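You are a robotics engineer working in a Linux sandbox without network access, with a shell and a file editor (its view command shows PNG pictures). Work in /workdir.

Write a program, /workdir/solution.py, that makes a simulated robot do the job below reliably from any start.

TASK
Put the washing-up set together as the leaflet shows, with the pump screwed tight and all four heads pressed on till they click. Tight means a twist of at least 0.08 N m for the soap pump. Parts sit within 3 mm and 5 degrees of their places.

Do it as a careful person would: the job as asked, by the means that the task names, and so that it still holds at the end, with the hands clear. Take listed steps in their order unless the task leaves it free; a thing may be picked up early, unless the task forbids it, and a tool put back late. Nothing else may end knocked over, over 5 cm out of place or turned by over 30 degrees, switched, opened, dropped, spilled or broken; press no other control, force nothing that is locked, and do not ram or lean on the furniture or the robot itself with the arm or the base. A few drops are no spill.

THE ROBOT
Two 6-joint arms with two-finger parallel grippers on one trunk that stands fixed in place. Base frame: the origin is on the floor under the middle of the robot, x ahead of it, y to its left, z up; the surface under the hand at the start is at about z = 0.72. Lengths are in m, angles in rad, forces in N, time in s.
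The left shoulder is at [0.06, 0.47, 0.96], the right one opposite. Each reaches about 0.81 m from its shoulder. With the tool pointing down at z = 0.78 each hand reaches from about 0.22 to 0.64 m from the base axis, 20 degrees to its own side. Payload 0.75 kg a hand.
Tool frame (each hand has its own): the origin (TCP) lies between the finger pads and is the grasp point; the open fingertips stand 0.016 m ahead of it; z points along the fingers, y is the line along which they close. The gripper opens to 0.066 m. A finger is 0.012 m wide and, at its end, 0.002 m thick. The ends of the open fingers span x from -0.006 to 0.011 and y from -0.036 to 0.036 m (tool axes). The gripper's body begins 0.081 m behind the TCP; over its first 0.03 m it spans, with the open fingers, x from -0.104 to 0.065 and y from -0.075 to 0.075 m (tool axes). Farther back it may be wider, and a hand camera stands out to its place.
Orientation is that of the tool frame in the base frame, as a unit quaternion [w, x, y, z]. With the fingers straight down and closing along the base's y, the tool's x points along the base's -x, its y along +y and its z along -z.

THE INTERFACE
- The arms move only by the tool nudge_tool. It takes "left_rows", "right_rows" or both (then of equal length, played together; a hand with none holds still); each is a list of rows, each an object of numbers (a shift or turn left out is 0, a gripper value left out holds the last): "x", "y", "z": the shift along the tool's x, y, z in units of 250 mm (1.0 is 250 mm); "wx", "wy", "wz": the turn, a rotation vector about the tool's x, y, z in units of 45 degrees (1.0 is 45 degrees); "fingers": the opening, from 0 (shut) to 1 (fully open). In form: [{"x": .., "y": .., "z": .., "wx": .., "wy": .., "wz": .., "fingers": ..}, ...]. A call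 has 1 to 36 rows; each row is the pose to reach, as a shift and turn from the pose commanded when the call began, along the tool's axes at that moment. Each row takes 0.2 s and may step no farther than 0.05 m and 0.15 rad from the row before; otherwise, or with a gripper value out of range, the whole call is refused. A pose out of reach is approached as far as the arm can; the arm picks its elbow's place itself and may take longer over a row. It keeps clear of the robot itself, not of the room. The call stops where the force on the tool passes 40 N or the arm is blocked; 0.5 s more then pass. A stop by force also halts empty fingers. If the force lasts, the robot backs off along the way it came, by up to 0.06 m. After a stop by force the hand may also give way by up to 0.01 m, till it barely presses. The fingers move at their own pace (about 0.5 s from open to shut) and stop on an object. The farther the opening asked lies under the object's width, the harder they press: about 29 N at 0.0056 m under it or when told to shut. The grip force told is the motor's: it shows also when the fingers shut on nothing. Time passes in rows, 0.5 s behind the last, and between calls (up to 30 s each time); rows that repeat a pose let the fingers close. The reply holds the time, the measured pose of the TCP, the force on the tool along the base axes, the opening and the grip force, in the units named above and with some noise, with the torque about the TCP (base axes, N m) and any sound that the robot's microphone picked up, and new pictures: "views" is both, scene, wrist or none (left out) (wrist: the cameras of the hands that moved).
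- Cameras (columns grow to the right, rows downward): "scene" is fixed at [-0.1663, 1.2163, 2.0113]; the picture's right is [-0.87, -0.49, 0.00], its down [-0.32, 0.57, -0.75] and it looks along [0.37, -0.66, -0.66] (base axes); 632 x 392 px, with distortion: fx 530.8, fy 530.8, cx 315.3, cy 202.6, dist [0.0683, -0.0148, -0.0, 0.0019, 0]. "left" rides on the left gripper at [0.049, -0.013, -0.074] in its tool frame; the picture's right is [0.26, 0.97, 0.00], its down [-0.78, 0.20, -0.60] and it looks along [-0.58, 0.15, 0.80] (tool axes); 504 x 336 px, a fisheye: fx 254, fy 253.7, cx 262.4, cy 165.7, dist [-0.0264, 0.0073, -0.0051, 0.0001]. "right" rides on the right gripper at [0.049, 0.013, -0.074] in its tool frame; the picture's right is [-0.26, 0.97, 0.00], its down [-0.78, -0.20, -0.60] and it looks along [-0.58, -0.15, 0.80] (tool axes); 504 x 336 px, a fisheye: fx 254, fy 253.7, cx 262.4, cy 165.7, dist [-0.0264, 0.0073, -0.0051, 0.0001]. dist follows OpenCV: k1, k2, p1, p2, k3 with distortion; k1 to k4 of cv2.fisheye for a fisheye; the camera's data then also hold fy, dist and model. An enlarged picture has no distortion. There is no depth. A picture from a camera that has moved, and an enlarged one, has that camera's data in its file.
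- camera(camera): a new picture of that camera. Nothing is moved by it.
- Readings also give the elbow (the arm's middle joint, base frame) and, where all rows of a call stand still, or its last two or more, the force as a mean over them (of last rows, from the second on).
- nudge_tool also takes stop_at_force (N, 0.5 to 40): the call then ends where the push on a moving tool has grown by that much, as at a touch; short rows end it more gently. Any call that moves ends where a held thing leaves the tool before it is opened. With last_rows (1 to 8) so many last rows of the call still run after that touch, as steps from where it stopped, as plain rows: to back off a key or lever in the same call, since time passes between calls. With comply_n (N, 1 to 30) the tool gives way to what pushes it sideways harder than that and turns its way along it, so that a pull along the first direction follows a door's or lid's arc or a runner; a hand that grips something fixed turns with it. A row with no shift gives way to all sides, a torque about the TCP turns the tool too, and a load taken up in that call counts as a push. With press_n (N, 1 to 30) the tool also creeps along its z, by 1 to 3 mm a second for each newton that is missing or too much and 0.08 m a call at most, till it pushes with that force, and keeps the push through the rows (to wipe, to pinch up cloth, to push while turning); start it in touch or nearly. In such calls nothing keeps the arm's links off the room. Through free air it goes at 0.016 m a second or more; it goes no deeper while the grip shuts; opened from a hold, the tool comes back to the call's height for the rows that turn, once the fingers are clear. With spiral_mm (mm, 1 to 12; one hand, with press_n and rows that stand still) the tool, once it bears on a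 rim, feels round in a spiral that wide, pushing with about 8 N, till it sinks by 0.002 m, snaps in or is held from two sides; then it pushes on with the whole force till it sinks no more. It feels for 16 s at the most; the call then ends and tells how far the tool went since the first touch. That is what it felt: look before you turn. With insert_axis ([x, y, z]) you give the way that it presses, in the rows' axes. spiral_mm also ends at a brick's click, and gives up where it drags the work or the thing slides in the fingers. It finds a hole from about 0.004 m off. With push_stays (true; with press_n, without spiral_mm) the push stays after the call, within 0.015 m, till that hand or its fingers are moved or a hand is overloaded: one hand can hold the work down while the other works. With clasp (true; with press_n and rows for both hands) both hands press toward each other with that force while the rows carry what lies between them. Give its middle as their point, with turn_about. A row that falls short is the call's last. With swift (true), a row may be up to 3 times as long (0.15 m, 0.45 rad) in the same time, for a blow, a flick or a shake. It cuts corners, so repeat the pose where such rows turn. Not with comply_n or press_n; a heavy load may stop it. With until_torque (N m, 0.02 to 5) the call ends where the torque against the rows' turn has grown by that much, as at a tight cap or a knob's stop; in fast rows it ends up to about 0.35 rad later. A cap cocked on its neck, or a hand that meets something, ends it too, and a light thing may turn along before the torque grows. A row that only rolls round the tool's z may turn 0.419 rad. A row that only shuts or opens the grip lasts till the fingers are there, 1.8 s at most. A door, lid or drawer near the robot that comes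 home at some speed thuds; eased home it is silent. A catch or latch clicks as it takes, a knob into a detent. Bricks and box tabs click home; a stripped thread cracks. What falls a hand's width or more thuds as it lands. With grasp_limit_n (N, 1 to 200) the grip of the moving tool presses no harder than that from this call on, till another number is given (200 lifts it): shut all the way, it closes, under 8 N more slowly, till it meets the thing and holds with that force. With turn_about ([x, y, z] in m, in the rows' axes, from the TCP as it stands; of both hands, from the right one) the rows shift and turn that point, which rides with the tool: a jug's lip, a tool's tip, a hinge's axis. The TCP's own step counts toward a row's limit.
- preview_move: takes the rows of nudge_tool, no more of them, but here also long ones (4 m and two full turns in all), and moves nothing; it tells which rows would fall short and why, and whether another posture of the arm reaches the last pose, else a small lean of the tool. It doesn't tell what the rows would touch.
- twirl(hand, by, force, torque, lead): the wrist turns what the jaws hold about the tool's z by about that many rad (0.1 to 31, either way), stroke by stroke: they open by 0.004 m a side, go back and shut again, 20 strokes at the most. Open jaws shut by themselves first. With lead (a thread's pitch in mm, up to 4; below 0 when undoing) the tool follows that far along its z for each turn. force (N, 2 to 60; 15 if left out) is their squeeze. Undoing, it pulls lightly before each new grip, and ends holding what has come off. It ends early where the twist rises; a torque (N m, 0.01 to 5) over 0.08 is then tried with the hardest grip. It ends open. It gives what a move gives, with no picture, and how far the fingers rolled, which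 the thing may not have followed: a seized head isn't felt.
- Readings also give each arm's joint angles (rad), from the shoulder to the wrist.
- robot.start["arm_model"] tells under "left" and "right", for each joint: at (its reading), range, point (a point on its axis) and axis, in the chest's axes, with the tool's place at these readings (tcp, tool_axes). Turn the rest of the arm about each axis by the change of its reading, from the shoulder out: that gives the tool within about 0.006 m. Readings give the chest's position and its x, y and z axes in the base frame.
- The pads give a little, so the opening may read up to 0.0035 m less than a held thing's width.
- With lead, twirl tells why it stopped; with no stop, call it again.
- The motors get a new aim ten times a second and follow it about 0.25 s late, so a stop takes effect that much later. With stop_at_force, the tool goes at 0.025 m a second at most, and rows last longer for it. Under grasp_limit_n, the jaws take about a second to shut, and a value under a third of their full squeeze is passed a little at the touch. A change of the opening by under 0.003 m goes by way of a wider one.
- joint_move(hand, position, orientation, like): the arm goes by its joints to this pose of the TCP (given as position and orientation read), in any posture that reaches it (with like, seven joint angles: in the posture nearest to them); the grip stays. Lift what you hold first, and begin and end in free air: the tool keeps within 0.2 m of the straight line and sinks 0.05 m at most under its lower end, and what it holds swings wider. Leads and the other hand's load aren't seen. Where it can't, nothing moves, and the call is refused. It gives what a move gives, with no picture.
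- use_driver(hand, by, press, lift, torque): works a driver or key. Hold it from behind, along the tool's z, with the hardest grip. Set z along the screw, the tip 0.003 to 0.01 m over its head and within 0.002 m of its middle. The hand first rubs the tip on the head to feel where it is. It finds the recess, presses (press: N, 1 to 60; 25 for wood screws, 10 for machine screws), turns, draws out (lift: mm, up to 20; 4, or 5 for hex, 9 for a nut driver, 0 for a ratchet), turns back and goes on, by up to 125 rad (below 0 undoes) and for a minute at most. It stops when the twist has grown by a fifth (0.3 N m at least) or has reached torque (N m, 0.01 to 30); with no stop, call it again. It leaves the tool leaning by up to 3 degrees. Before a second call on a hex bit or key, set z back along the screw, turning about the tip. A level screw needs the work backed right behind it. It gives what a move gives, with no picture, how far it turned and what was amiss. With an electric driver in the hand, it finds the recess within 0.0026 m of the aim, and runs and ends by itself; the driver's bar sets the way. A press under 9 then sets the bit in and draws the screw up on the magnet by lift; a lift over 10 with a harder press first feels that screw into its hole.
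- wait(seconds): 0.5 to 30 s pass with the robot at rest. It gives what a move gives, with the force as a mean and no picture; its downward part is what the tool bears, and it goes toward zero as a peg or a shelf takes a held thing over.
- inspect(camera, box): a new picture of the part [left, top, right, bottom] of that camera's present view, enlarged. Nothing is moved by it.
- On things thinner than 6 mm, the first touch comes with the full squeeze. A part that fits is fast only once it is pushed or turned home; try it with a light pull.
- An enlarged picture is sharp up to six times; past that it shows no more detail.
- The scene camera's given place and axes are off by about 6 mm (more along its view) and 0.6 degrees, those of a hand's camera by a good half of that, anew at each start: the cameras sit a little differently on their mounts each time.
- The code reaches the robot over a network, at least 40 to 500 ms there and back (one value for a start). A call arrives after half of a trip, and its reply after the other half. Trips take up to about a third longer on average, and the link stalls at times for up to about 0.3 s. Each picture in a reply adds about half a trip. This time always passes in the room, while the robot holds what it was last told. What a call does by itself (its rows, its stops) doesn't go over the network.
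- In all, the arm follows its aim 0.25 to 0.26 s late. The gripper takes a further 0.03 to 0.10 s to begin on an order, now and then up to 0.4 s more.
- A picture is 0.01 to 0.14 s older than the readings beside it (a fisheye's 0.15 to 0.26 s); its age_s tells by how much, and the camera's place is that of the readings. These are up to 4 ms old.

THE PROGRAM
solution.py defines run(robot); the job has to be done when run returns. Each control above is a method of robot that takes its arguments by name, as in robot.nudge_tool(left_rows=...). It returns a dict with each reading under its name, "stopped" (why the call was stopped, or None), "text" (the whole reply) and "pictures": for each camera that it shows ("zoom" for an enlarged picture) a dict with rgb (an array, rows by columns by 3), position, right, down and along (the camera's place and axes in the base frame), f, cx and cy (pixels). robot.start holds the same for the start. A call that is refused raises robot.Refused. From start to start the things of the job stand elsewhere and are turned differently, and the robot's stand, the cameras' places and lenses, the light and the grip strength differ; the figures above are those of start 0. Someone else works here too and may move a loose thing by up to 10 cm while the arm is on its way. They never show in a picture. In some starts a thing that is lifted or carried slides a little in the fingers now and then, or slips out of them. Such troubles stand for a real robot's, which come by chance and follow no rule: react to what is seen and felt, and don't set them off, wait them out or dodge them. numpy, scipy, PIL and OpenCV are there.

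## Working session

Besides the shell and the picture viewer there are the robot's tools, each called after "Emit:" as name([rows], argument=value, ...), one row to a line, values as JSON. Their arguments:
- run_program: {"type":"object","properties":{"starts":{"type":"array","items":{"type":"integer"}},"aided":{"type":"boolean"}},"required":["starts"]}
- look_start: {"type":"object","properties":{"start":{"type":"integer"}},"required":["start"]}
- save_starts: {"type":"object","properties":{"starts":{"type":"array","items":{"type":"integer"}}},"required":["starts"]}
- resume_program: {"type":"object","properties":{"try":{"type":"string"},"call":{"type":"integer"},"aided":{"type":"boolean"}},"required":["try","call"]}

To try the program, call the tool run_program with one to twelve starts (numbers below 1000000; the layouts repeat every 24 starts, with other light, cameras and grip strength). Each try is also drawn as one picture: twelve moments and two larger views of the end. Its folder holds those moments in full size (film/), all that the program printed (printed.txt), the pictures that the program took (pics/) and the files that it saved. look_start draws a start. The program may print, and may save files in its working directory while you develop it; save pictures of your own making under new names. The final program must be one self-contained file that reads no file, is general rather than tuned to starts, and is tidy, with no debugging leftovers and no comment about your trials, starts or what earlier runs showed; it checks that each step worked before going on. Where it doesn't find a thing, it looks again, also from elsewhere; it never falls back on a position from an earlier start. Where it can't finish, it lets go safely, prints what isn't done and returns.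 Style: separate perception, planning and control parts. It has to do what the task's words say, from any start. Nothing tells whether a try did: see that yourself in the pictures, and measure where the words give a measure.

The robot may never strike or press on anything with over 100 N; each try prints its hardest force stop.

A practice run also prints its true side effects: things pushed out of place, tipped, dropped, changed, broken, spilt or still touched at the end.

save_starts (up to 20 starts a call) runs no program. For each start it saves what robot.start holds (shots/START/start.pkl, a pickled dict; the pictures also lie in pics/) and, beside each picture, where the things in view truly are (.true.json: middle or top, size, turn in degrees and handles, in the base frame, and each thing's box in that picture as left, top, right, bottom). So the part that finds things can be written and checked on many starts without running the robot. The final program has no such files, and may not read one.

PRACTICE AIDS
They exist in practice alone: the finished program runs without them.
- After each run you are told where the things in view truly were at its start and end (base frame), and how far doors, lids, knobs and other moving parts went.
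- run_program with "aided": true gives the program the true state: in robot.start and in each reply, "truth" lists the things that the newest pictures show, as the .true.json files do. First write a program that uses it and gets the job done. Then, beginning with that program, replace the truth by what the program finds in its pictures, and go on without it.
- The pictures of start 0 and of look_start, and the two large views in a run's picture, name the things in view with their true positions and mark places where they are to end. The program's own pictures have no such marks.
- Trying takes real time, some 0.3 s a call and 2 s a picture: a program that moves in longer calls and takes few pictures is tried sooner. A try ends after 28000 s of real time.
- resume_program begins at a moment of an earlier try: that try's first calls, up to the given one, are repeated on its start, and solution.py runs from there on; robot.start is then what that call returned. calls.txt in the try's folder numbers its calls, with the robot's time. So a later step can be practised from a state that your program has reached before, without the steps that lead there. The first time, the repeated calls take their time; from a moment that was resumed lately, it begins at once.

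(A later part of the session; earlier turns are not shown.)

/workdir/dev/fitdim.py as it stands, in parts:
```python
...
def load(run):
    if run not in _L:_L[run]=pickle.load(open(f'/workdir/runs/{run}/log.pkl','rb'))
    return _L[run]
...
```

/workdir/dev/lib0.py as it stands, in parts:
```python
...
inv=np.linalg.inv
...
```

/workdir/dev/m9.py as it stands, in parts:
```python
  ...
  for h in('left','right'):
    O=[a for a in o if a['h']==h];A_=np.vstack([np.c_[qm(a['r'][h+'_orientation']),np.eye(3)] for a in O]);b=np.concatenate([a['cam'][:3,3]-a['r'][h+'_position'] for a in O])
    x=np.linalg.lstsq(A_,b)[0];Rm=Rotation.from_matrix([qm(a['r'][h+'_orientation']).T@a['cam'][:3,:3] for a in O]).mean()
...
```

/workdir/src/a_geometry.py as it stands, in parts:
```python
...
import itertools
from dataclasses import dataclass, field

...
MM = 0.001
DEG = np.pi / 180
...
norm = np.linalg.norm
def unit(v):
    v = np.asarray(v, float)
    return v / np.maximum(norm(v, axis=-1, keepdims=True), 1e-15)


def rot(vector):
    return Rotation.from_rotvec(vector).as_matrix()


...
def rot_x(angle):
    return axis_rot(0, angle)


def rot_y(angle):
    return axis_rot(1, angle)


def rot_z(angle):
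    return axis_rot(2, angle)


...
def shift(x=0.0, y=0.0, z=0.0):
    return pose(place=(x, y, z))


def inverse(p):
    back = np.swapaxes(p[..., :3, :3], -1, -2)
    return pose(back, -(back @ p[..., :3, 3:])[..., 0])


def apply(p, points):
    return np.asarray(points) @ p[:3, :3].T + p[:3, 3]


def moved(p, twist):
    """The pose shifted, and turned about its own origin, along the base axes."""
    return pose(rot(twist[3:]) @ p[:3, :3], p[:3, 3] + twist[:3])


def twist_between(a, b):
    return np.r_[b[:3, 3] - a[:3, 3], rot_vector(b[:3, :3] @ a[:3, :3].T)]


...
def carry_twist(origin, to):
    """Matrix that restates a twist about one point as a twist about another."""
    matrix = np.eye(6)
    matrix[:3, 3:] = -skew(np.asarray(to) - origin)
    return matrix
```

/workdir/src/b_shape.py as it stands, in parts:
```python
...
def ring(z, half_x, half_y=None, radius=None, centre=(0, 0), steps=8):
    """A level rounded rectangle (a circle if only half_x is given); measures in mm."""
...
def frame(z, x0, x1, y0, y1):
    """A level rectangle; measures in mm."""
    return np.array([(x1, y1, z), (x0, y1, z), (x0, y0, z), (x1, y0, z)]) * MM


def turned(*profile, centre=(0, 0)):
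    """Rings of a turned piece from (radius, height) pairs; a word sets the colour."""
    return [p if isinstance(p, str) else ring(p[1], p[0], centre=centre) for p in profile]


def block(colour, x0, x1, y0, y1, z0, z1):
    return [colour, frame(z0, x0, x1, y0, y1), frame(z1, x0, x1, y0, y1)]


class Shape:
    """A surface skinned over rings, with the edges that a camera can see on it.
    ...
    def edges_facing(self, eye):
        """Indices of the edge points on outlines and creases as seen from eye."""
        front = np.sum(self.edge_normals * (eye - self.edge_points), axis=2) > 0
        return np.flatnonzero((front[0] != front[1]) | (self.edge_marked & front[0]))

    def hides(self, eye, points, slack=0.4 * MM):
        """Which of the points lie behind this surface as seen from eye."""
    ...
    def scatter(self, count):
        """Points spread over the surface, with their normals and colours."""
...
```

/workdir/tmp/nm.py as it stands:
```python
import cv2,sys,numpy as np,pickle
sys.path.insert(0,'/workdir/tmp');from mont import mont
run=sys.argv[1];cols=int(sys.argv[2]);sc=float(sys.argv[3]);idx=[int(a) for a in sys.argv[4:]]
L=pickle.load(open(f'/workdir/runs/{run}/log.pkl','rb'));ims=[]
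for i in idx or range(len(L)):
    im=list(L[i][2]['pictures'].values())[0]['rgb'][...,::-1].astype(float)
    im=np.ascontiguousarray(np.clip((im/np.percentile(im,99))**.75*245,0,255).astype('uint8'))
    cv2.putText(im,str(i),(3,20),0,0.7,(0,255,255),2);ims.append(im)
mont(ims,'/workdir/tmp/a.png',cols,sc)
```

View /workdir/tmp/a.png

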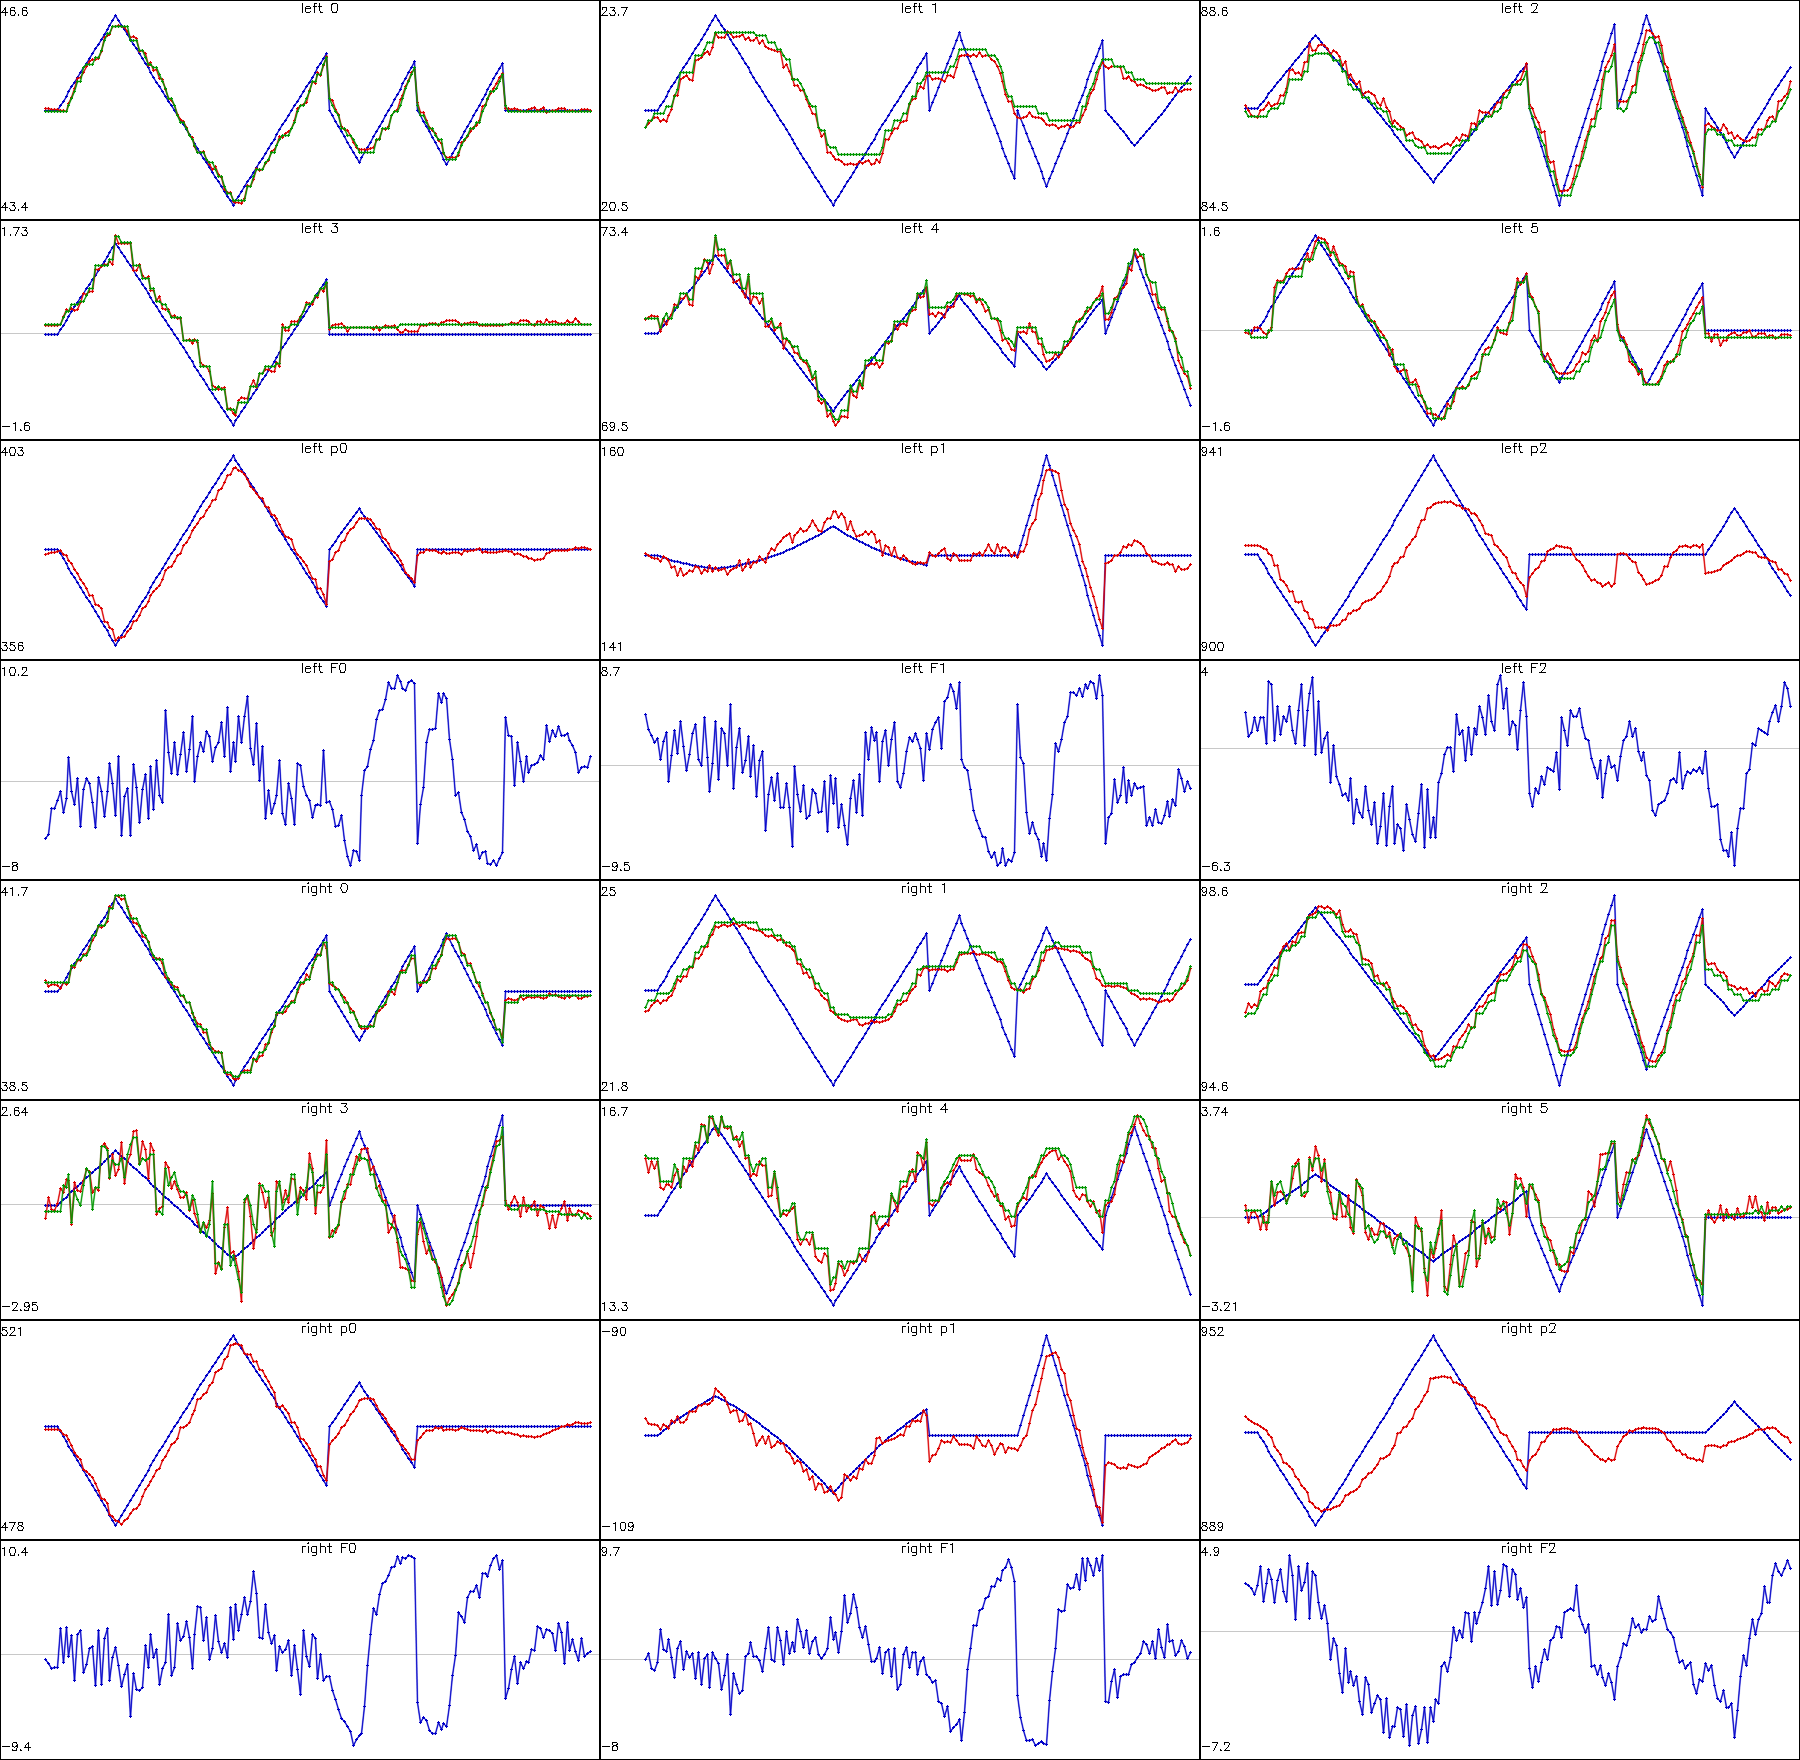

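```bash
cd /workdir && python - <<'E'
import json,glob,numpy as np,collections
D=collections.defaultdict(list)
for s in range(20):
    T={}
    for f in glob.glob(f'shots/{s}/pics/*.true.json'):
        for t in json.load(open(f))['things']: T[t['name']]=t
    for n,t in T.items():
        c=np.array(t['centre']);d=[np.hypot(c[0]-.06,c[1]-y) for y in(.47,-.47)]
        D[n].append(f"{s}:{t['tilt']}/{round((c[2]-.72)*1e3)}/{round(min(d)*100)}"+('L' if d[0]<d[1] else 'R'))
for n,v in D.items():
    print(n,' '.join(v) if not any(k in n for k in('board','tipped')) else '')
E
```

```text
stone sink stand 0:0/28/56L 1:0/28/52R 2:0/28/59R 3:0/28/67R 4:0/28/61R 5:0/28/67R 6:0/28/62R 7:0/28/55R 8:0/28/51R 9:0/28/57R 10:0/28/66R 11:0/28/66R 12:0/28/52R 13:0/28/67L 14:0/28/48R 15:0/28/66L 16:0/28/66R 17:0/28/61R 18:0/28/60L 19:0/28/57R
white sponge holder 0:0/40/60L 1:7/39/67L 2:0/40/62L 3:6/38/67L 4:0/40/66L 5:0/40/57L 6:6/39/66L 7:0/40/62L 8:0/40/67L 9:6/38/73L 10:5/37/50L 11:7/37/67L 12:0/40/63L 13:14/37/65L 14:0/40/64L 15:4/36/71L 16:0/40/60L 17:0/31/42L 18:0/40/60L 19:0/40/60L
green divider 0:4/48/55L 1:4/48/56L 2:4/48/56L 3:4/48/51L 4:4/48/56L 5:4/48/51L 6:4/48/51L 7:4/48/53L 8:4/48/57L 9:4/48/57L 10:4/48/51L 11:4/48/51L 12:4/48/60L 13:4/48/51L 14:4/48/56L 15:4/48/51L 16:4/48/51L 17:4/48/53L 18:4/48/51L 19:4/48/51L
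green soap dispenser 0:90/24/32L 1:0/59/54L 2:10/55/40L 3:0/50/38L 4:0/59/65L 5:0/50/47L 6:0/50/34L 7:0/50/45L 8:0/59/66L 9:0/50/45L 10:74/39/57L 11:90/24/30L 12:90/24/49L 13:0/59/44L 14:0/59/52L 15:0/59/54L 16:0/50/42L 17:0/50/35L 18:0/50/48L 19:90/24/63L
pink sponge block 0:0/42/35L 1:0/42/66R 2:0/51/48L 3:90/23/34L 4:0/42/54R 5:0/42/42L 6:0/42/40L 7:0/42/36L 8:0/42/59L 9:0/51/55L 10:90/14/37L 11:0/42/53L 12:0/42/39L 13:0/51/57L 14:0/42/71L 15:0/42/35L 16:0/51/63L 17:90/14/71L 18:0/42/72L 19:0/42/39L
blue scouring block 0:0/51/58L 1:90/14/51L 2:0/42/35L 3:90/14/29L 4:0/42/31L 5:90/14/32L 6:0/51/39L 7:0/51/57L 8:90/14/39L 9:90/14/38L 10:0/42/38L 11:0/42/52L 12:0/51/48L 13:0/42/51L 14:90/14/44L 15:0/51/40L 16:0/42/38L 17:0/42/31L 18:0/51/49L 19:0/42/34L
teal tipped brush handle 
orange tipped brush handle 
purple tipped brush handle 
soap pump 0:76/16/50L 1:88/23/69L 2:90/15/66L 3:88/23/38L 4:90/24/50L 5:90/15/54L 6:90/15/54L 7:90/15/70L 8:90/15/68L 9:90/24/62L 10:90/15/58L 11:88/14/61L 12:90/15/49L 13:90/15/45L 14:96/19/60L 15:90/16/48L 16:90/15/35L 17:88/23/58L 18:88/23/46L 19:90/15/70R
pump head 0:0/10/62L 1:0/19/61L 2:29/9/50L 3:0/10/49L 4:0/10/70R 5:0/10/59L 6:0/10/56L 7:29/9/38L 8:0/10/58L 9:0/10/55L 10:0/19/57L 11:0/10/52L 12:0/10/55L 13:0/19/60L 14:0/10/35L 15:0/10/55L 16:0/19/51L 17:30/9/57L 18:0/10/32L 19:0/19/47L
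teal bottle brush head 0:0/44/52R 1:0/35/68R 2:0/44/42R 3:0/35/46R 4:90/18/72R 5:0/35/49R 6:0/44/41R 7:0/35/69R 8:0/44/51R 9:0/44/56R 10:0/35/40R 11:0/35/57R 12:0/44/43R 13:90/18/28R 14:0/35/57R 15:0/35/49R 16:0/44/38R 17:0/35/54R 18:90/17/56R 19:0/44/48R
orange pot brush head 0:0/25/50R 1:0/25/53R 2:180/25/60R 3:0/34/44R 4:0/34/45R 5:0/34/45R 6:0/25/42R 7:0/34/49R 8:0/25/51R 9:0/25/43R 10:0/25/56R 11:0/34/46R 12:0/34/56R 13:0/34/46R 14:0/25/57R 15:0/34/53R 16:0/34/51R 17:180/25/41R 18:0/25/45R 19:0/34/54R
purple sponge head 0:91/19/38R 1:0/33/69R 2:0/42/36R 3:0/33/40R 4:0/33/50R 5:0/42/54R 6:0/33/53R 7:180/33/61R 8:0/33/74R 9:0/33/60R 10:0/33/46R 11:0/42/39R 12:0/33/70R 13:0/33/47R 14:0/42/43R 15:0/42/39R 16:0/33/42R 17:91/19/51R 18:91/19/57R 19:0/42/54R
beech drying board 
walnut drying board 
```

```bash
cd /workdir && cat dev/m1.py | head -30; python - <<'E'
import sys,pickle
sys.path.insert(0,'tmp')
L=pickle.load(open('runs/006_start14/log.pkl','rb'))
for i in (0,1,4,18): 
    p=L[i][2]['pictures']['zoom'];print(L[i][1],{k:v for k,v in p.items() if k in('f','cx','cy')})
E
python tmp/nm.py 006_start14 3 1.1 0 1 2 3 4 18
```

```text
exec(open('/workdir/dev/fitdim.py').read())
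def stand(r=14,h=18,ry=-25,rx=69,rw=31,fl=9,sx=60,sy=42,ro=14,ri=10,H=55,hx=100,hy=70,rcx=0):
    return Shape(['stone',ring(0,hx,hy,r),ring(h,hx,hy,r),ring(h,rx,rw,.01,(rcx,ry)),ring(fl,rx,rw,.01,(rcx,ry))],*[turned('stone',(ro,h),(ro,H),(ri,H),(ri,h),centre=(x,sy)) for x in(-sx,0,sx)])
def holder(hx=68,hy=30,H=62,r=5,t=2,s1=-11,s2=28,sw=2,rw=1.6,rd=2.5,rh=61,ri=3):
    return Shape(['white',ring(0,hx,hy,r,steps=4),ring(H,hx,hy,r,steps=4),ring(H,hx-t,hy-t,ri,steps=4),ring(2,hx-t,hy-t,ri,steps=4)],
      *[block('white',*sorted((s+a*sw,s+a*(sw+rw))),*sorted((b*(hy-t),b*(hy-t-rd))),2,rh) for s in(s1,s2) for a in(-1,1) for b in(-1,1)])
def init(run,i,name,sh,extra=np.eye(3),k=0,R=None):
    v=view(run,i);t=tr(run,name,k);W=pose((rot_z(t['yaw']*DEG) if R is None else R)@extra,t['centre'])@shift(*-sh.middle)
    M0=inverse(v.pose)@W;M=refine(v,sh,coarse(v,sh,M0));return [v,M,M]
A,B='006_start14','006_start17'
import inspect
def dfl(f): return {k:v.default for k,v in inspect.signature(f).parameters.items()}
if __name__=='__main__':
    ims=[]
    obs=[init(r,i,'stone sink stand',stand()) for r,i in((A,18),(A,19),(A,20),(B,17),(B,18),(B,19))]
    p=fitdims(stand,dfl(stand),'r h ry rx rw fl sx sy ro ri H hy rcx'.split(),obs,8,(14,12,10,8,6,4,3,3));ims+=[draw(o[0],[(stand(**p),o[1])],2,True) for o in obs]
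    obs=[init(r,i,'white sponge holder',holder()) for r,i in((A,0),(A,1),(A,2),(B,0),(B,1),(B,2))]
    p=fitdims(holder,dfl(holder),'hy H r t ri'.split(),obs);ims+=[draw(o[0],[(holder(**p),o[1])],2,True) for o in obs]
    mont(ims,'/workdir/tmp/a.png',4)
[np.float64(140.77464305343233), 0, np.float64(340.720725395321), np.float64(198.50864786638948)] {'f': 493.0, 'cx': 316.7, 'cy': 432.0}
[np.float64(150.06557308820638), np.float64(19.271866319474356), np.float64(328.40250341060255), np.float64(197.6087966418705)] {'f': 589.0, 'cx': 325.2, 'cy': 425.2}
[np.float64(181.92061421488455), np.float64(44.70485104136673), np.float64(298.7961583951293), np.float64(161.58039522161147)] {'f': 953.2, 'cx': 352.2, 'cy': 521.4}
[np.float64(152.13189772714264), 0, np.float64(428.88957648082175), np.float64(232.0424533578015)] {'f': 327.3, 'cx': 185.2, 'cy': 358.9}
```

View /workdir/tmp/a.png

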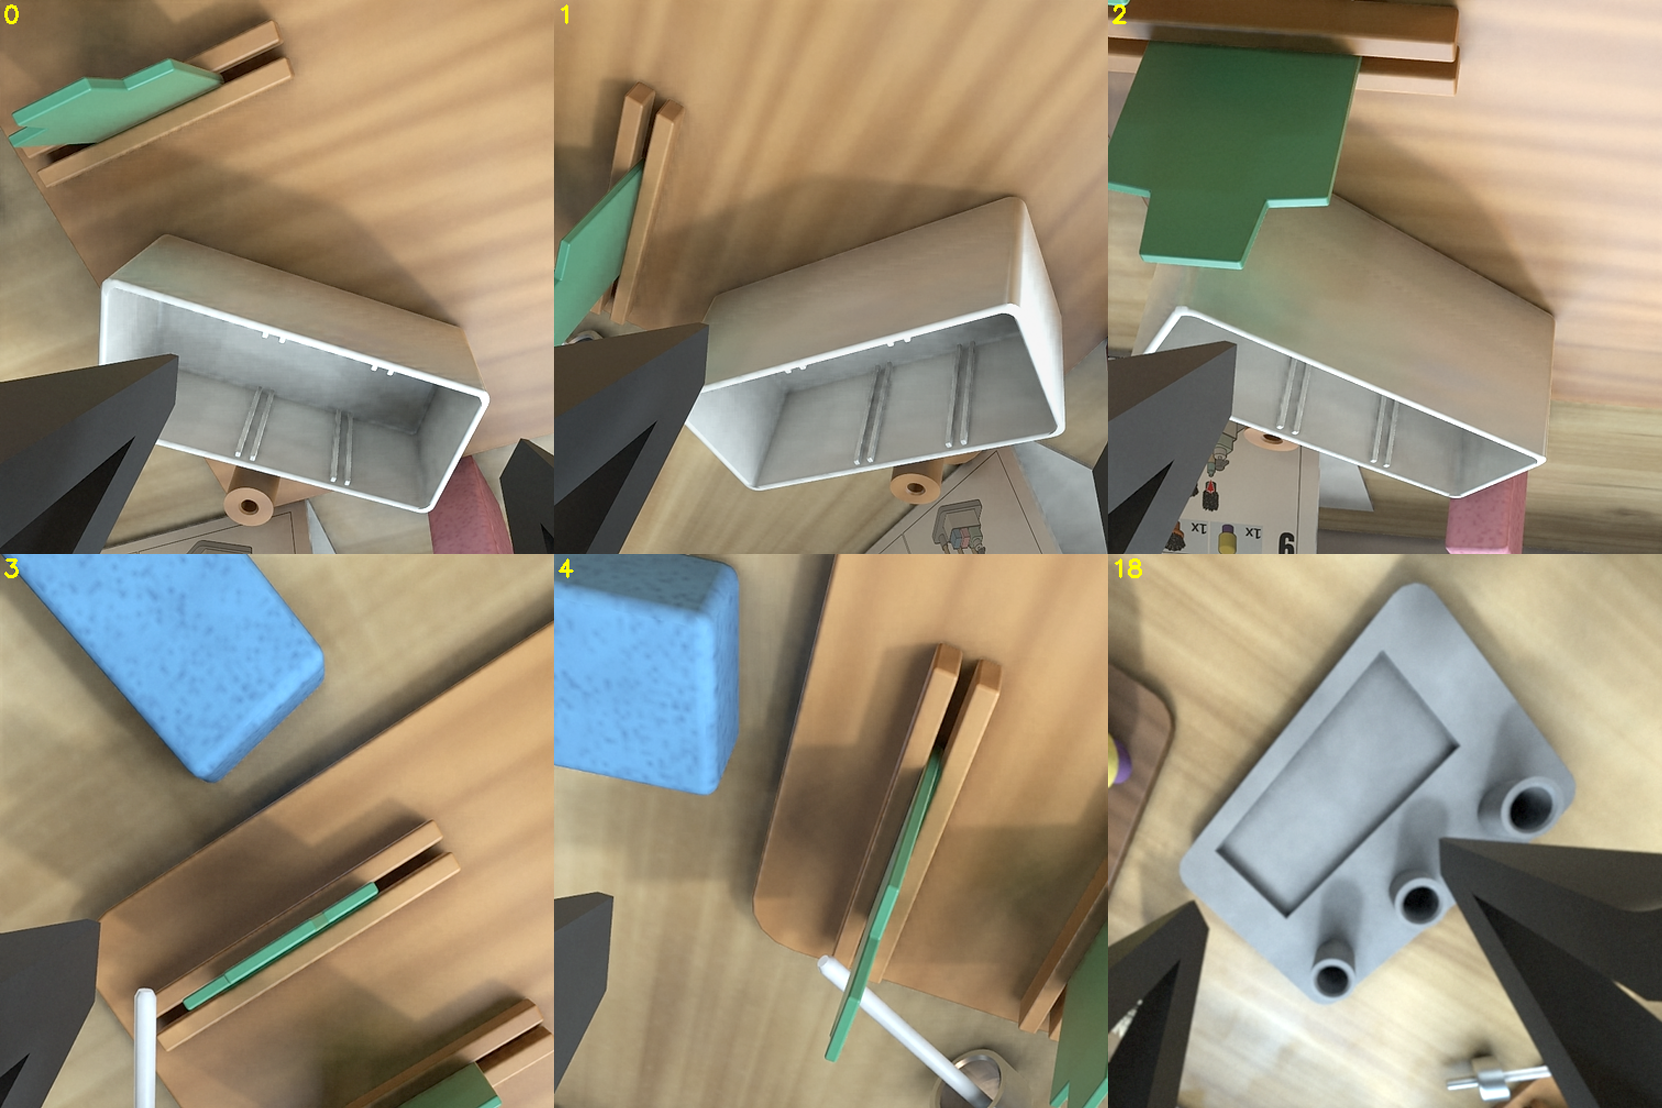

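```bash
cd /workdir && sed -i 's/^from dataclasses import dataclass, field/from dataclasses import dataclass, field\nfrom functools import cached_property/' src/a_geometry.py && cat > src/c_parts.py <<'E'


TABLE = 0.72
BOARD_THICKNESS = 9 * MM
SOCKETS = {"teal": (-65, 45), "orange": (0, 45), "purple": (65, 45)}
SLOTS = (-11, 28)


def rounded_box(colour, half_x, half_y, radius, height, fillet):
    insets = ((0, fillet), (0.3 * fillet, 0.3 * fillet), (fillet, 0))
    insets += tuple((height - z, d) for z, d in reversed(insets))
    return [colour] + [ring(z, half_x - d, half_y - d, radius - d + 0.01, steps=3) for z, d in insets]


def stand_shape():
    slab = ["stone", ring(2.5, 100, 70, 14.5), ring(20, 100, 70, 14.5),
            ring(20, 68.8, 30.8, 0.01, (0, -27)), ring(10.5, 68.8, 30.8, 0.01, (0, -27))]
    return Shape(slab, *[turned("stone", (13.5, 20), (13.5, 55), (10.2, 55), (10.2, 20), centre=at)
                         for at in SOCKETS.values()])


def holder_shape():
    box = ["white"] + [ring(z, 68 - d, 30 - d, 3.5 - d, steps=4)
                       for z, d in ((0, 0), (61.6, 0), (61.6, 2.3), (2.3, 2.3))]
    ribs = [block("white", *sorted((x + a * 2, x + a * 3.6)), *sorted((b * 27.7, b * 25.3)), 2.3, 61)
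            for x in SLOTS for a in (-1, 1) for b in (-1, 1)]
    return Shape(box, *ribs)


def divider_shape():
    return Shape(["green"] + [frame(z, -w, w, -1.5, 1.5) for z, w in ((0, 26.5), (60, 26.5), (60, 13), (78, 11))])


def dispenser_shape():
    neck = [ring(z, r, steps=3) for r, z in ((11.5, 88), (11.5, 101), (8, 101), (8, 70))]
    return Shape(rounded_box("mint", 24, 24, 9, 88, 4) + neck)


def pump_shape():
    return Shape(turned("white", (3, 0), (3, 89), "chrome", (12.8, 89), (12.8, 76.5), (15.5, 76.5),
                        (15.5, 92), (14.4, 93.1), (3.4, 93.1), (3.4, 115)))


def pump_head_shape():
    return Shape(turned("black", (10.4, 0), (10.4, 11), (11, 12), (11, 19.2), (10, 20.2)),
                 block("black", -3.85, 3.85, -32, -10.3, 14, 20.2), spacing=1 * MM)


def handle_shape(colour):
    return Shape(turned("wood", (9, 0), (9, 78), colour, (9, 100), (4.6, 100), (4.6, 110), (3.6, 111)))


def head_shape(colour, *top):
    return Shape(turned(colour, (5.2, 12), (5.2, 1.5), (7, 0), (12, 0), (12, 20), *top))


def board_shape(colour, *fittings):
    return Shape([colour, ring(0, 140, 130, 15), ring(9, 140, 130, 15)], *fittings, spacing=4 * MM)


def pinch(height, width, turn=0.0, x=0.0, y=0.0):
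    """A place to pinch a part at: a frame whose y is the closing line, and the width there."""
    return pose(rot_z(turn * DEG), np.array([x, y, height]) * MM), width * MM


@dataclass(eq=False)
class Part:
    """A thing on the table. Its frame has the origin under its foot and z upward."""
    name: str
    shape: Shape
    fold: int                       # it looks the same this often in a turn about z; 0 if round
    rests: tuple = ((0, 0),)        # the (tilt, spin) in degrees that it can lie in
    pinches: list = field(default_factory=list)

    @cached_property
    def cloud(self):
        return self.shape.scatter(int(self.shape.areas.sum() / (1.4 * MM) ** 2))[0]

    @cached_property
    def spots(self):
        return self.shape.scatter(400)

    def resting(self, rest, yaw, spot, floor=TABLE):
        """The pose in which it lies on the floor with its middle over the spot."""
        rotation = rot_z(yaw) @ rot_x(rest[0] * DEG) @ rot_z(rest[1] * DEG)
        place = np.r_[spot[:2] - (rotation @ self.shape.middle)[:2],
                      floor - (self.shape.corners @ rotation[2]).min()]
        return pose(rotation, place)


def sponge_block(colour):
    return Part(f"{colour} block", Shape(rounded_box(colour, 14.5, 23, 3, 85, 3)), 2, ((0, 0), (90, 90), (90, 0)),
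                [pinch(z, w, turn) for z in (72, 60, 48) for w, turn in ((46, 0), (29, 90))])


STAND = Part("stand", stand_shape(), 1, pinches=[pinch(30, 27, turn, y=45) for turn in range(0, 180, 15)])
HOLDER = Part("holder", holder_shape(), 1, ((0, 0),), [pinch(48, 60)])
DIVIDERS = [Part(f"divider {n}", divider_shape(), 2, ((0, 0), (90, 0)), [pinch(65, 3), pinch(68, 24, 90)])
            for n in (1, 2)]
DISPENSER = Part("dispenser", dispenser_shape(), 4, ((0, 0), (90, 0), (180, 0)), [pinch(74, 48), pinch(55, 48)])
PUMP = Part("pump", pump_shape(), 0, ((90, 0), (80, 0)), [pinch(84, 31)])
PUMP_HEAD = Part("pump head", pump_head_shape(), 1, ((0, 0), (30, 0), (180, 0), (90, 77), (90, -77)), [pinch(9, 21, 90)])
BLOCKS = {colour: sponge_block(colour) for colour in ("blue", "pink")}
HANDLES = {colour: Part(f"{colour} handle", handle_shape(colour), 0, ((0, 0), (90, 0)), [pinch(84, 18), pinch(62, 18)])
           for colour in SOCKETS}
HEADS = {
    "teal": Part("teal head", head_shape("teal", "bristle", (17.6, 23), (17.6, 67), (2.2, 67), "teal", (2.2, 70)),
                 0, ((0, 0), (90, 0), (180, 0)), [pinch(45, 36), pinch(11, 24)]),
    "orange": Part("orange head", head_shape("orange", (20, 25), (20, 31), "bristle", (23, 51)),
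                   0, ((0, 0), (180, 0), (78, 0)), [pinch(28, 40), pinch(11, 24)]),
    "purple": Part("purple head", head_shape("purple", "yellow", (14, 20), (19, 24), (19, 58), (17.9, 62), (15, 64.9), (11, 66)),
                   0, ((0, 0), (90, 0), (180, 0)), [pinch(42, 38), pinch(11, 24)]),
}
BEECH = Part("beech board", board_shape(
    "beech", *[block("beech", x + a, x + a + 5, -120, -20, 9, 21) for x in (-110, -50) for a in (-7, 2)]), 1)
WALNUT = Part("walnut board", board_shape(
    "walnut", *[turned("walnut", (14.8, 9), (14.8, 34), (10.6, 34), (10.6, 9), centre=(95, y)) for y in (-80, 0, 80)]), 1)
LOOSE = [HOLDER, *DIVIDERS, DISPENSER, *BLOCKS.values(), *HANDLES.values(), *HEADS.values(), PUMP_HEAD, PUMP]
THINGS = [STAND, BEECH, WALNUT, *LOOSE]
E
cat > src/d_arm.py <<'E'


FULL_OPENING = 66 * MM
PINCH_POINT = np.array([2.4, 0, 12]) * MM      # where the fingertips bear on a part, in the tool frame
FINGER_SECTIONS = (                            # z, x from, x to, inner y, outer y
    (-68, -15, 22, 7.5, 24), (-54, -20, 26, 7.2, 24.5), (-44, -19.4, 29.5, 6.2, 24.5), (-33, -16.3, 21.5, 5.1, 23),
    (-22, -13.1, 18, 4.0, 18.8), (16, -2.3, 7.2, 0.2, 1.66))


def finger_shape(sign):
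    return Shape(["finger"] + [frame(z, x0, x1, *sorted((sign * inner, sign * outer)))
                               for z, x0, x1, inner, outer in FINGER_SECTIONS], spacing=1 * MM)


FINGERS = {sign: finger_shape(sign) for sign in (-1, 1)}


class ArmModel:
    """The nominal build of one arm: its joints, its hand and its camera."""

    UPPER_ARM = np.array([0.06, 0.0, 0.3])
    FOREARM = 0.3
    HAND = 0.1997
    LOW = np.array([-2.0, -1.7, 0.38, -2.7, 0.2, -2.95])
    HIGH = np.array([2.4, 1.2, 3.0, 2.7, 2.15, 2.95])

    def __init__(self, side, sign, camera_turn):
        self.side, self.sign = side, sign
        self.shoulder = np.array([0.06, -0.47 * sign, 0.96])
        self.mount = pose(rot(camera_turn), np.array([48.6, 12.85 * sign, -74.0]) * MM)
        self.tool, self.camera = f"{side} tool", f"{side} camera"
        self.body = Shape(block("hand", -14, 20, -75, 75, -92, -68), block("hand", -32, 32, -30, 30, -215, -92),
                          block("hand", 20, 66, 13 * sign - 11, 13 * sign + 11, -96, -76),
                          block("hand", -105, -32, -24, 24, -135, -80))

    def steps(self, joints):
        """Each link's pose in the link before it, and the tool's in the last link."""
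        q, s = np.moveaxis(np.asarray(joints), -1, 0), self.sign
        return [pose(rot_z(s * q[0])), pose(rot_y(q[1])) @ shift(*self.UPPER_ARM),
                pose(rot_y(q[2])) @ shift(z=self.FOREARM), pose(rot_z(s * q[3])), pose(rot_y(q[4])),
                pose(rot_z(s * q[5])) @ shift(z=self.HAND)]

    def forward(self, joints):
        tool = shift(*self.shoulder)
        for step in self.steps(joints):
            tool = tool @ step
        return tool

    def solve(self, tool):
        """Joint angles for tool poses; a pose too far away gives a straight elbow."""
        wrist = tool[..., :3, 3] - self.HAND * tool[..., :3, 2] - self.shoulder
        upper, crook = norm(self.UPPER_ARM), np.arctan2(self.UPPER_ARM[0], self.UPPER_ARM[2])
        heading = np.arctan2(wrist[..., 1], wrist[..., 0])
        cosine = (np.sum(wrist ** 2, axis=-1) - upper ** 2 - self.FOREARM ** 2) / (2 * upper * self.FOREARM)
        bend = np.arccos(np.clip(cosine, -1, 1))
        lean = (np.arctan2(norm(wrist[..., :2], axis=-1), wrist[..., 2])
                - np.arctan2(self.FOREARM * np.sin(bend), upper + self.FOREARM * np.cos(bend)))
        m = np.swapaxes(rot_z(heading) @ rot_y(lean + bend), -1, -2) @ tool[..., :3, :3]
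        return np.stack([self.sign * heading, lean - crook, bend + crook,
                         self.sign * np.arctan2(m[..., 1, 2], m[..., 0, 2]), np.arccos(np.clip(m[..., 2, 2], -1, 1)),
                         self.sign * np.arctan2(m[..., 2, 1], -m[..., 2, 0])], axis=-1)

    def ease(self, tool):
        """How far the nearest joint stays from its limit; negative out of reach."""
        joints = self.solve(tool)
        return np.minimum(joints - self.LOW, self.HIGH - joints).min(axis=-1)

    def hand_shapes(self, tool, opening):
        return [(FINGERS[s], tool @ shift(y=s * opening / 2)) for s in (-1, 1)] + [(self.body, tool)]


ARMS = {"left": ArmModel("left", -1, (-0.544, -0.419, 1.264)),
        "right": ArmModel("right", 1, (-0.4476, -0.5824, 1.759))}
OTHER = {"left": "right", "right": "left"}
E
cat > src/e_belief.py <<'E'


# ======================================================================================
# Perception: what is where, and how sure that is
# ======================================================================================

def spread(millimetres, degrees):
    """Covariance of a twist from its deviations (one for all axes or one for each)."""
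    return np.diag(np.r_[np.ones(3) * millimetres * MM, np.ones(3) * degrees * DEG] ** 2)


def both(rotation):
    return np.kron(np.eye(2), rotation)


@dataclass
class Node:
    parent: str
    local: np.ndarray       # the estimated pose in the parent
    onward: np.ndarray      # a known pose that follows it, such as a joint's turn
    span: slice


class Belief:
    """A Kalman filter over a tree of poses: links, cameras and things."""

    def __init__(self):
        self.nodes = {}
        self.covariance = np.zeros((0, 0))

    def place(self, name, parent, local, covariance):
        """Add a pose, or start it afresh."""
        size = len(self.covariance)
        span = self.nodes[name].span if name in self.nodes else slice(size, size + 6)
        if span.start == size:
            self.covariance = np.pad(self.covariance, (0, 6))
        self.nodes[name] = Node(parent, local, np.eye(4), span)
        self.covariance[span], self.covariance[:, span] = 0, 0
        self.covariance[span, span] = covariance

    def pose(self, name):
        if name is None:
            return np.eye(4)
        node = self.nodes[name]
        return self.pose(node.parent) @ node.local @ node.onward

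    def _jacobian(self, name, about):
        jacobian = np.zeros((6, len(self.covariance)))
        while name is not None:
            node = self.nodes[name]
            above = self.pose(node.parent)
            jacobian[:, node.span] = carry_twist(apply(above, node.local[:3, 3]), about) @ both(above[:3, :3])
            name = node.parent
        return jacobian

    def _relative(self, name, other):
        about = self.pose(name)[:3, 3]
        return self._jacobian(name, about) - self._jacobian(other, about)

    def doubt(self, name, other):
        """Covariance of one pose as seen from another, along the base axes."""
        jacobian = self._relative(name, other)
        return jacobian @ self.covariance @ jacobian.T

    def measure(self, name, other, twist, information):
        """Take in that, seen from the other, a pose lies off its estimate by the twist."""
        jacobian = self._relative(name, other)
        shared = self.covariance @ jacobian.T
        gain = shared @ np.linalg.solve(np.eye(6) + information @ jacobian @ shared, information)
        self.covariance -= gain @ shared.T
        self.covariance = (self.covariance + self.covariance.T) / 2
        change = gain @ twist
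        for node in self.nodes.values():
            node.local = moved(node.local, change[node.span])

    def attach(self, name, parent):
        """From now on the pose rides with another parent."""
        node, above = self.nodes[name], self.pose(parent)
        change = np.eye(len(self.covariance))
        change[node.span] = both(above[:3, :3].T) @ self._relative(name, parent)
        node.local, node.parent = inverse(above) @ self.pose(name), parent
        self.covariance = change @ self.covariance @ change.T

    def loosen(self, name, covariance, about=None):
        """The pose may have moved by so much, along the axes of a frame and about its origin."""
        node, origin = self.nodes[name], self.pose(name)[:3, 3]
        about = shift(*origin) if about is None else about
        into = both(self.pose(node.parent)[:3, :3].T) @ carry_twist(about[:3, 3], origin) @ both(about[:3, :3])
        self.covariance[node.span, node.span] += into @ covariance @ into.T

    def fade(self, name, kept, covariance):
        """Keep only a share of what is known about a small error that changes with posture."""
        node = self.nodes[name]
        node.local = moved(np.eye(4), kept * twist_between(np.eye(4), node.local))
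        self.covariance[node.span] *= kept
        self.covariance[:, node.span] *= kept
        self.covariance[node.span, node.span] += (1 - kept ** 2) * covariance
E
cat > src/f_vision.py <<'E'


def camera_pose(picture):
    axes = np.array([picture["right"], picture["down"], picture["along"]]).T
    return pose(Rotation.from_matrix(axes).as_matrix(), picture["position"])


def blur(image, sigma):
    return cv2.GaussianBlur(image, (0, 0), sigma)


def sample(image, pixels):
    """The image's values at an array of pixel places; zero outside it."""
    flat = pixels.reshape(-1, pixels.shape[-2], 2).astype(np.float32)
    values = cv2.remap(image, flat, None, cv2.INTER_LINEAR)
    return values.reshape(pixels.shape[:-1] + image.shape[2:])


class View:
    """One enlarged picture, free of distortion, and where it was taken from."""

    CONTRAST = 0.025
    OPPONENTS = np.array([[1 / 3, 1 / 3, 1 / 3], [1.2, -1.2, 0], [0.5, 0.5, -1]], np.float32)

    def __init__(self, picture, at, hands):
        self.rgb, self.focal = np.asarray(picture["rgb"]), picture["f"]
        self.centre = np.array([picture["cx"], picture["cy"]])
        self.size = np.array(self.rgb.shape[1::-1])
        self.pose, self.hands = at, hands
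        self._fields = {}

    @property
    def eye(self):
        return self.pose[:3, 3]

    def project(self, points):
        """Pixel places and depths of points in the base frame."""
        local = (points - self.eye) @ self.pose[:3, :3]
        depth = np.maximum(local[..., 2:], 1e-4)
        return local[..., :2] / depth * self.focal + self.centre, depth

    def ray(self, pixels):
        slope = (np.asarray(pixels) - self.centre) / self.focal
        return unit(slope @ self.pose[:3, :2].T + self.pose[:3, 2])

    def frames(self, points):
        pixels = self.project(points)[0]
        return np.all((pixels > 3) & (pixels < self.size - 4), axis=-1)

    def shows(self, points, blockers):
        """Which points lie in the picture with neither a hand nor a blocker before them."""
        seen = self.frames(points)
        seen[seen] = in_sight(self.eye, points[seen], self.hands + blockers)
        return seen

    @cached_property
    def edges(self):
        """Colour gradients in double-angle form, and their energy, relative to the brightness."""
        image = blur(self.rgb.astype(np.float32), 0.9)
        light = blur(image.mean(axis=2), 6) + 0.25 * image.mean() + 1
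        channels = cv2.transform(image, self.OPPONENTS)
        gx, gy = (cv2.Sobel(channels, -1, *order, scale=1 / 8) for order in ((1, 0), (0, 1)))
        xx, yy, xy = (np.einsum("ijk,ijk->ij", a, b) / light ** 2 for a, b in ((gx, gx), (gy, gy), (gx, gy)))
        return np.dstack([xx - yy, 2 * xy, xx + yy]).astype(np.float32)

    def edge_field(self, width):
        """Edge directions smeared over so many pixels; a lone edge peaks near one."""
        if width not in self._fields:
            directions = self.edges[..., :2] / (self.edges[..., 2:] + self.CONTRAST ** 2)
            self._fields[width] = blur(directions, width) * np.float32(np.hypot(1, width / 1.5))
        return self._fields[width]


def in_sight(eye, points, blockers):
    seen = np.ones(len(points), bool)
    for shape, at in blockers:
        back = inverse(at)
        seen[seen] = ~shape.hides(apply(back, eye), apply(back, points[seen]))
    return seen


def doubled(normals):
    return np.stack([normals[:, 0] ** 2 - normals[:, 1] ** 2, 2 * normals[:, 0] * normals[:, 1]], axis=1)


class Outline:
    """The edges of a shape that one view shows when the shape is at about a given pose."""

    def __init__(self, view, shape, at, blockers):
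        self.view = view
        index = shape.edges_facing(apply(inverse(at), view.eye))
        index = index[(shape.edge_colours[:, index] != "bristle").all(axis=0)]
        self.index = index[view.shows(apply(at, shape.edge_points[index]), [(shape, at)] + blockers)]
        self.points, self.steps = shape.edge_points[self.index], shape.edge_steps[self.index]
        self.put(at)

    def put(self, at):
        """Project the edges at this pose, and work out how their pixels move with it."""
        view, points = self.view, apply(at, self.points)
        self.pixels, depth = view.project(points)
        along = view.project(points + self.steps @ at[:3, :3].T)[0] - self.pixels
        self.lengths, self.normals = norm(along, axis=1), unit(along)[:, ::-1] * [1, -1]
        slide = (view.focal * view.pose[:3, :2].T
                 - (self.pixels - view.centre)[..., None] * view.pose[:3, 2]) / depth[..., None]
        self.flow = np.concatenate([slide, np.cross((points - at[:3, 3])[:, None], slide)], axis=2)
        self.scale = view.focal / np.median(depth) if len(depth) else 1.0

    def score(self, twists, width, count=120):
        """How well the smeared edges of the picture agree after each of many small twists."""
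        share = (np.arange(count) + 0.5) / count * self.lengths.sum()
        some = np.searchsorted(np.cumsum(self.lengths), share)
        pixels = self.pixels[some] + (twists @ self.flow[some].reshape(-1, 6).T).reshape(len(twists), -1, 2)
        found = sample(self.view.edge_field(width), pixels)
        return np.clip(np.einsum("ijk,jk->ij", found, doubled(self.normals[some])), -0.2, 1).mean(axis=1)

    def match(self, reach):
        """For each edge point the way along its normal to an edge of the picture, and a weight."""
        reach = int(max(reach, 0.8 * MM * self.scale))
        offsets = np.arange(-reach - 1, reach + 2.0)
        found = sample(self.view.edges, self.pixels[:, None] + self.normals[:, None] * offsets[:, None])
        strength = np.sqrt(np.maximum(np.einsum("ijk,ik->ij", found[..., :2], doubled(self.normals)), 0))
        before, here, after = strength[:, :-2], strength[:, 1:-1], strength[:, 2:]
        peak = (here > before) & (here >= after)
        way = offsets[1:-1] + np.where(peak, (before - after) / np.minimum(2 * (before - 2 * here + after), -1e-9), 0)
        weight = peak * here ** 2 / (here ** 2 + View.CONTRAST ** 2) * np.exp(-2 * (way / reach) ** 2)
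        best = np.arange(len(way)), weight.argmax(axis=1)
        return way[best], weight[best]


@dataclass
class Fit:
    pose: np.ndarray
    quality: float = 0.0                # the share of the expected edges that the pictures show
    twist: np.ndarray = None            # from the guess to where the pictures alone put it
    information: np.ndarray = None
    surprise: float = 0.0               # squared distance from the guess, in deviations


class Matcher:
    """Fits a shape to one or more views, starting from a guess with a covariance."""

    INDEPENDENT = 14        # an outline counts as no more than this many measurements

    def __init__(self, views, shape, guess, covariance, blockers=()):
        self.views, self.shape, self.blockers = views, shape, list(blockers)
        self.guess, self.covariance = guess, covariance + spread(0.02, 0.01)
        self.stiffness = np.linalg.inv(self.covariance)
        self.random = np.random.default_rng(0)

    def outlines(self, at):
        found = (Outline(view, self.shape, at, self.blockers) for view in self.views)
        return [outline for outline in found if outline.lengths.sum() > 25]

    def fit(self):
        outlines = self.outlines(self.guess)
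        if not outlines:
            return Fit(self.guess)
        fits = [self.refine(moved(self.guess, twist)) for twist in self._search(outlines)]
        return max(fits, key=lambda fit: fit.quality - 0.003 * fit.surprise)

    def _draw(self, covariance, count):
        return self.random.standard_normal((count, 6)) @ np.linalg.cholesky(covariance).T

    def _search(self, outlines):
        """A few distinct promising twists, from a swarm that narrows as the edges sharpen."""
        flow = np.concatenate([outline.flow for outline in outlines]).reshape(-1, 6)
        metric = flow.T @ flow / len(flow)
        unsure = np.sqrt(np.trace(metric @ self.covariance))
        swarm = np.vstack([np.zeros(6), self._draw(2 * self.covariance, 800)])
        for width in [w for w in (12, 6, 6, 3) if w < unsure / 1.5] + [3, 1.5, 1.5]:
            score = np.mean([outline.score(swarm, width) for outline in outlines], axis=0)
            score -= 0.003 * np.sum(swarm @ self.stiffness * swarm, axis=1)
            leaders = self._distinct(swarm[np.argsort(-score)[:200]], metric, width, 12)
            step = np.linalg.inv(3 * self.stiffness + metric / (0.6 * width) ** 2)
            swarm = np.repeat(leaders, 50, axis=0)
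            swarm = np.vstack([leaders, swarm + self._draw(step, len(swarm))])
        return self._distinct(np.vstack([leaders[:1], np.zeros(6), leaders]), metric, 3, 3)

    @staticmethod
    def _distinct(twists, metric, apart, count):
        chosen = []
        while len(twists) and len(chosen) < count:
            chosen.append(twists[0])
            away = twists - twists[0]
            twists = twists[np.sum(away @ metric * away, axis=1) > apart ** 2]
        return np.array(chosen)

    def refine(self, at):
        for reaches in ((7, 5, 5), (4, 3, 3)):
            outlines = self.outlines(at)
            if not outlines:
                return Fit(self.guess)
            for reach in reaches:
                information, pull, quality = self._equations(outlines, at)
                away = twist_between(self.guess, at)
                at = moved(at, np.linalg.solve(information + self.stiffness, pull - self.stiffness @ away))
        twist = away + np.linalg.solve(information + 1e-4 * self.stiffness, pull)
        away = twist_between(self.guess, at)
        return Fit(at, quality, twist, self._tempered(information, at), away @ self.stiffness @ away)

    def _equations(self, outlines, at):
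        information, pull, found, expected = np.zeros((6, 6)), np.zeros(6), 0.0, 0.0
        for outline in outlines:
            outline.put(at)
            way, weight = outline.match(self._reach)
            rows = np.einsum("ij,ijk->ik", outline.normals, outline.flow)
        return information, pull, found / expected
E
python - <<'E'
import re
p='/workdir/src/f_vision.py';s=open(p).read()
s=s[:s.index('    def _equations')].replace('self._equations(outlines, at)','self._equations(outlines, at, reach)')+'''    def _equations(self, outlines, at, reach):
        information, pull, found, expected = np.zeros((6, 6)), np.zeros(6), 0.0, 0.0
        for outline in outlines:
            outline.put(at)
            way, weight = outline.match(reach)
            weight, length = weight * outline.lengths, outline.lengths.sum()
            found, expected = found + weight.sum(), expected + length
            variance = 0.4 ** 2 + (0.15 * MM * outline.scale) ** 2
            weight *= min(1 / 20, self.INDEPENDENT / length) / variance
            rows = np.einsum("ij,ijk->ik", outline.normals, outline.flow)
            information += rows.T @ (rows * weight[:, None])
            pull += rows.T @ (weight * way)
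        return information, pull, found / expected

    def _tempered(self, information, at):
        """Apparent size tells little about distance, as the model's size is a little off."""
        sight = apply(at, self.shape.middle) - self.views[0].eye
        along = np.r_[sight * 0.3 * MM / self.shape.radius, np.zeros(3)]
        return np.linalg.solve(np.eye(6) + information @ np.outer(along, along), information)
'''
open(p,'w').write(s)
E
```

```text
(no output)
```

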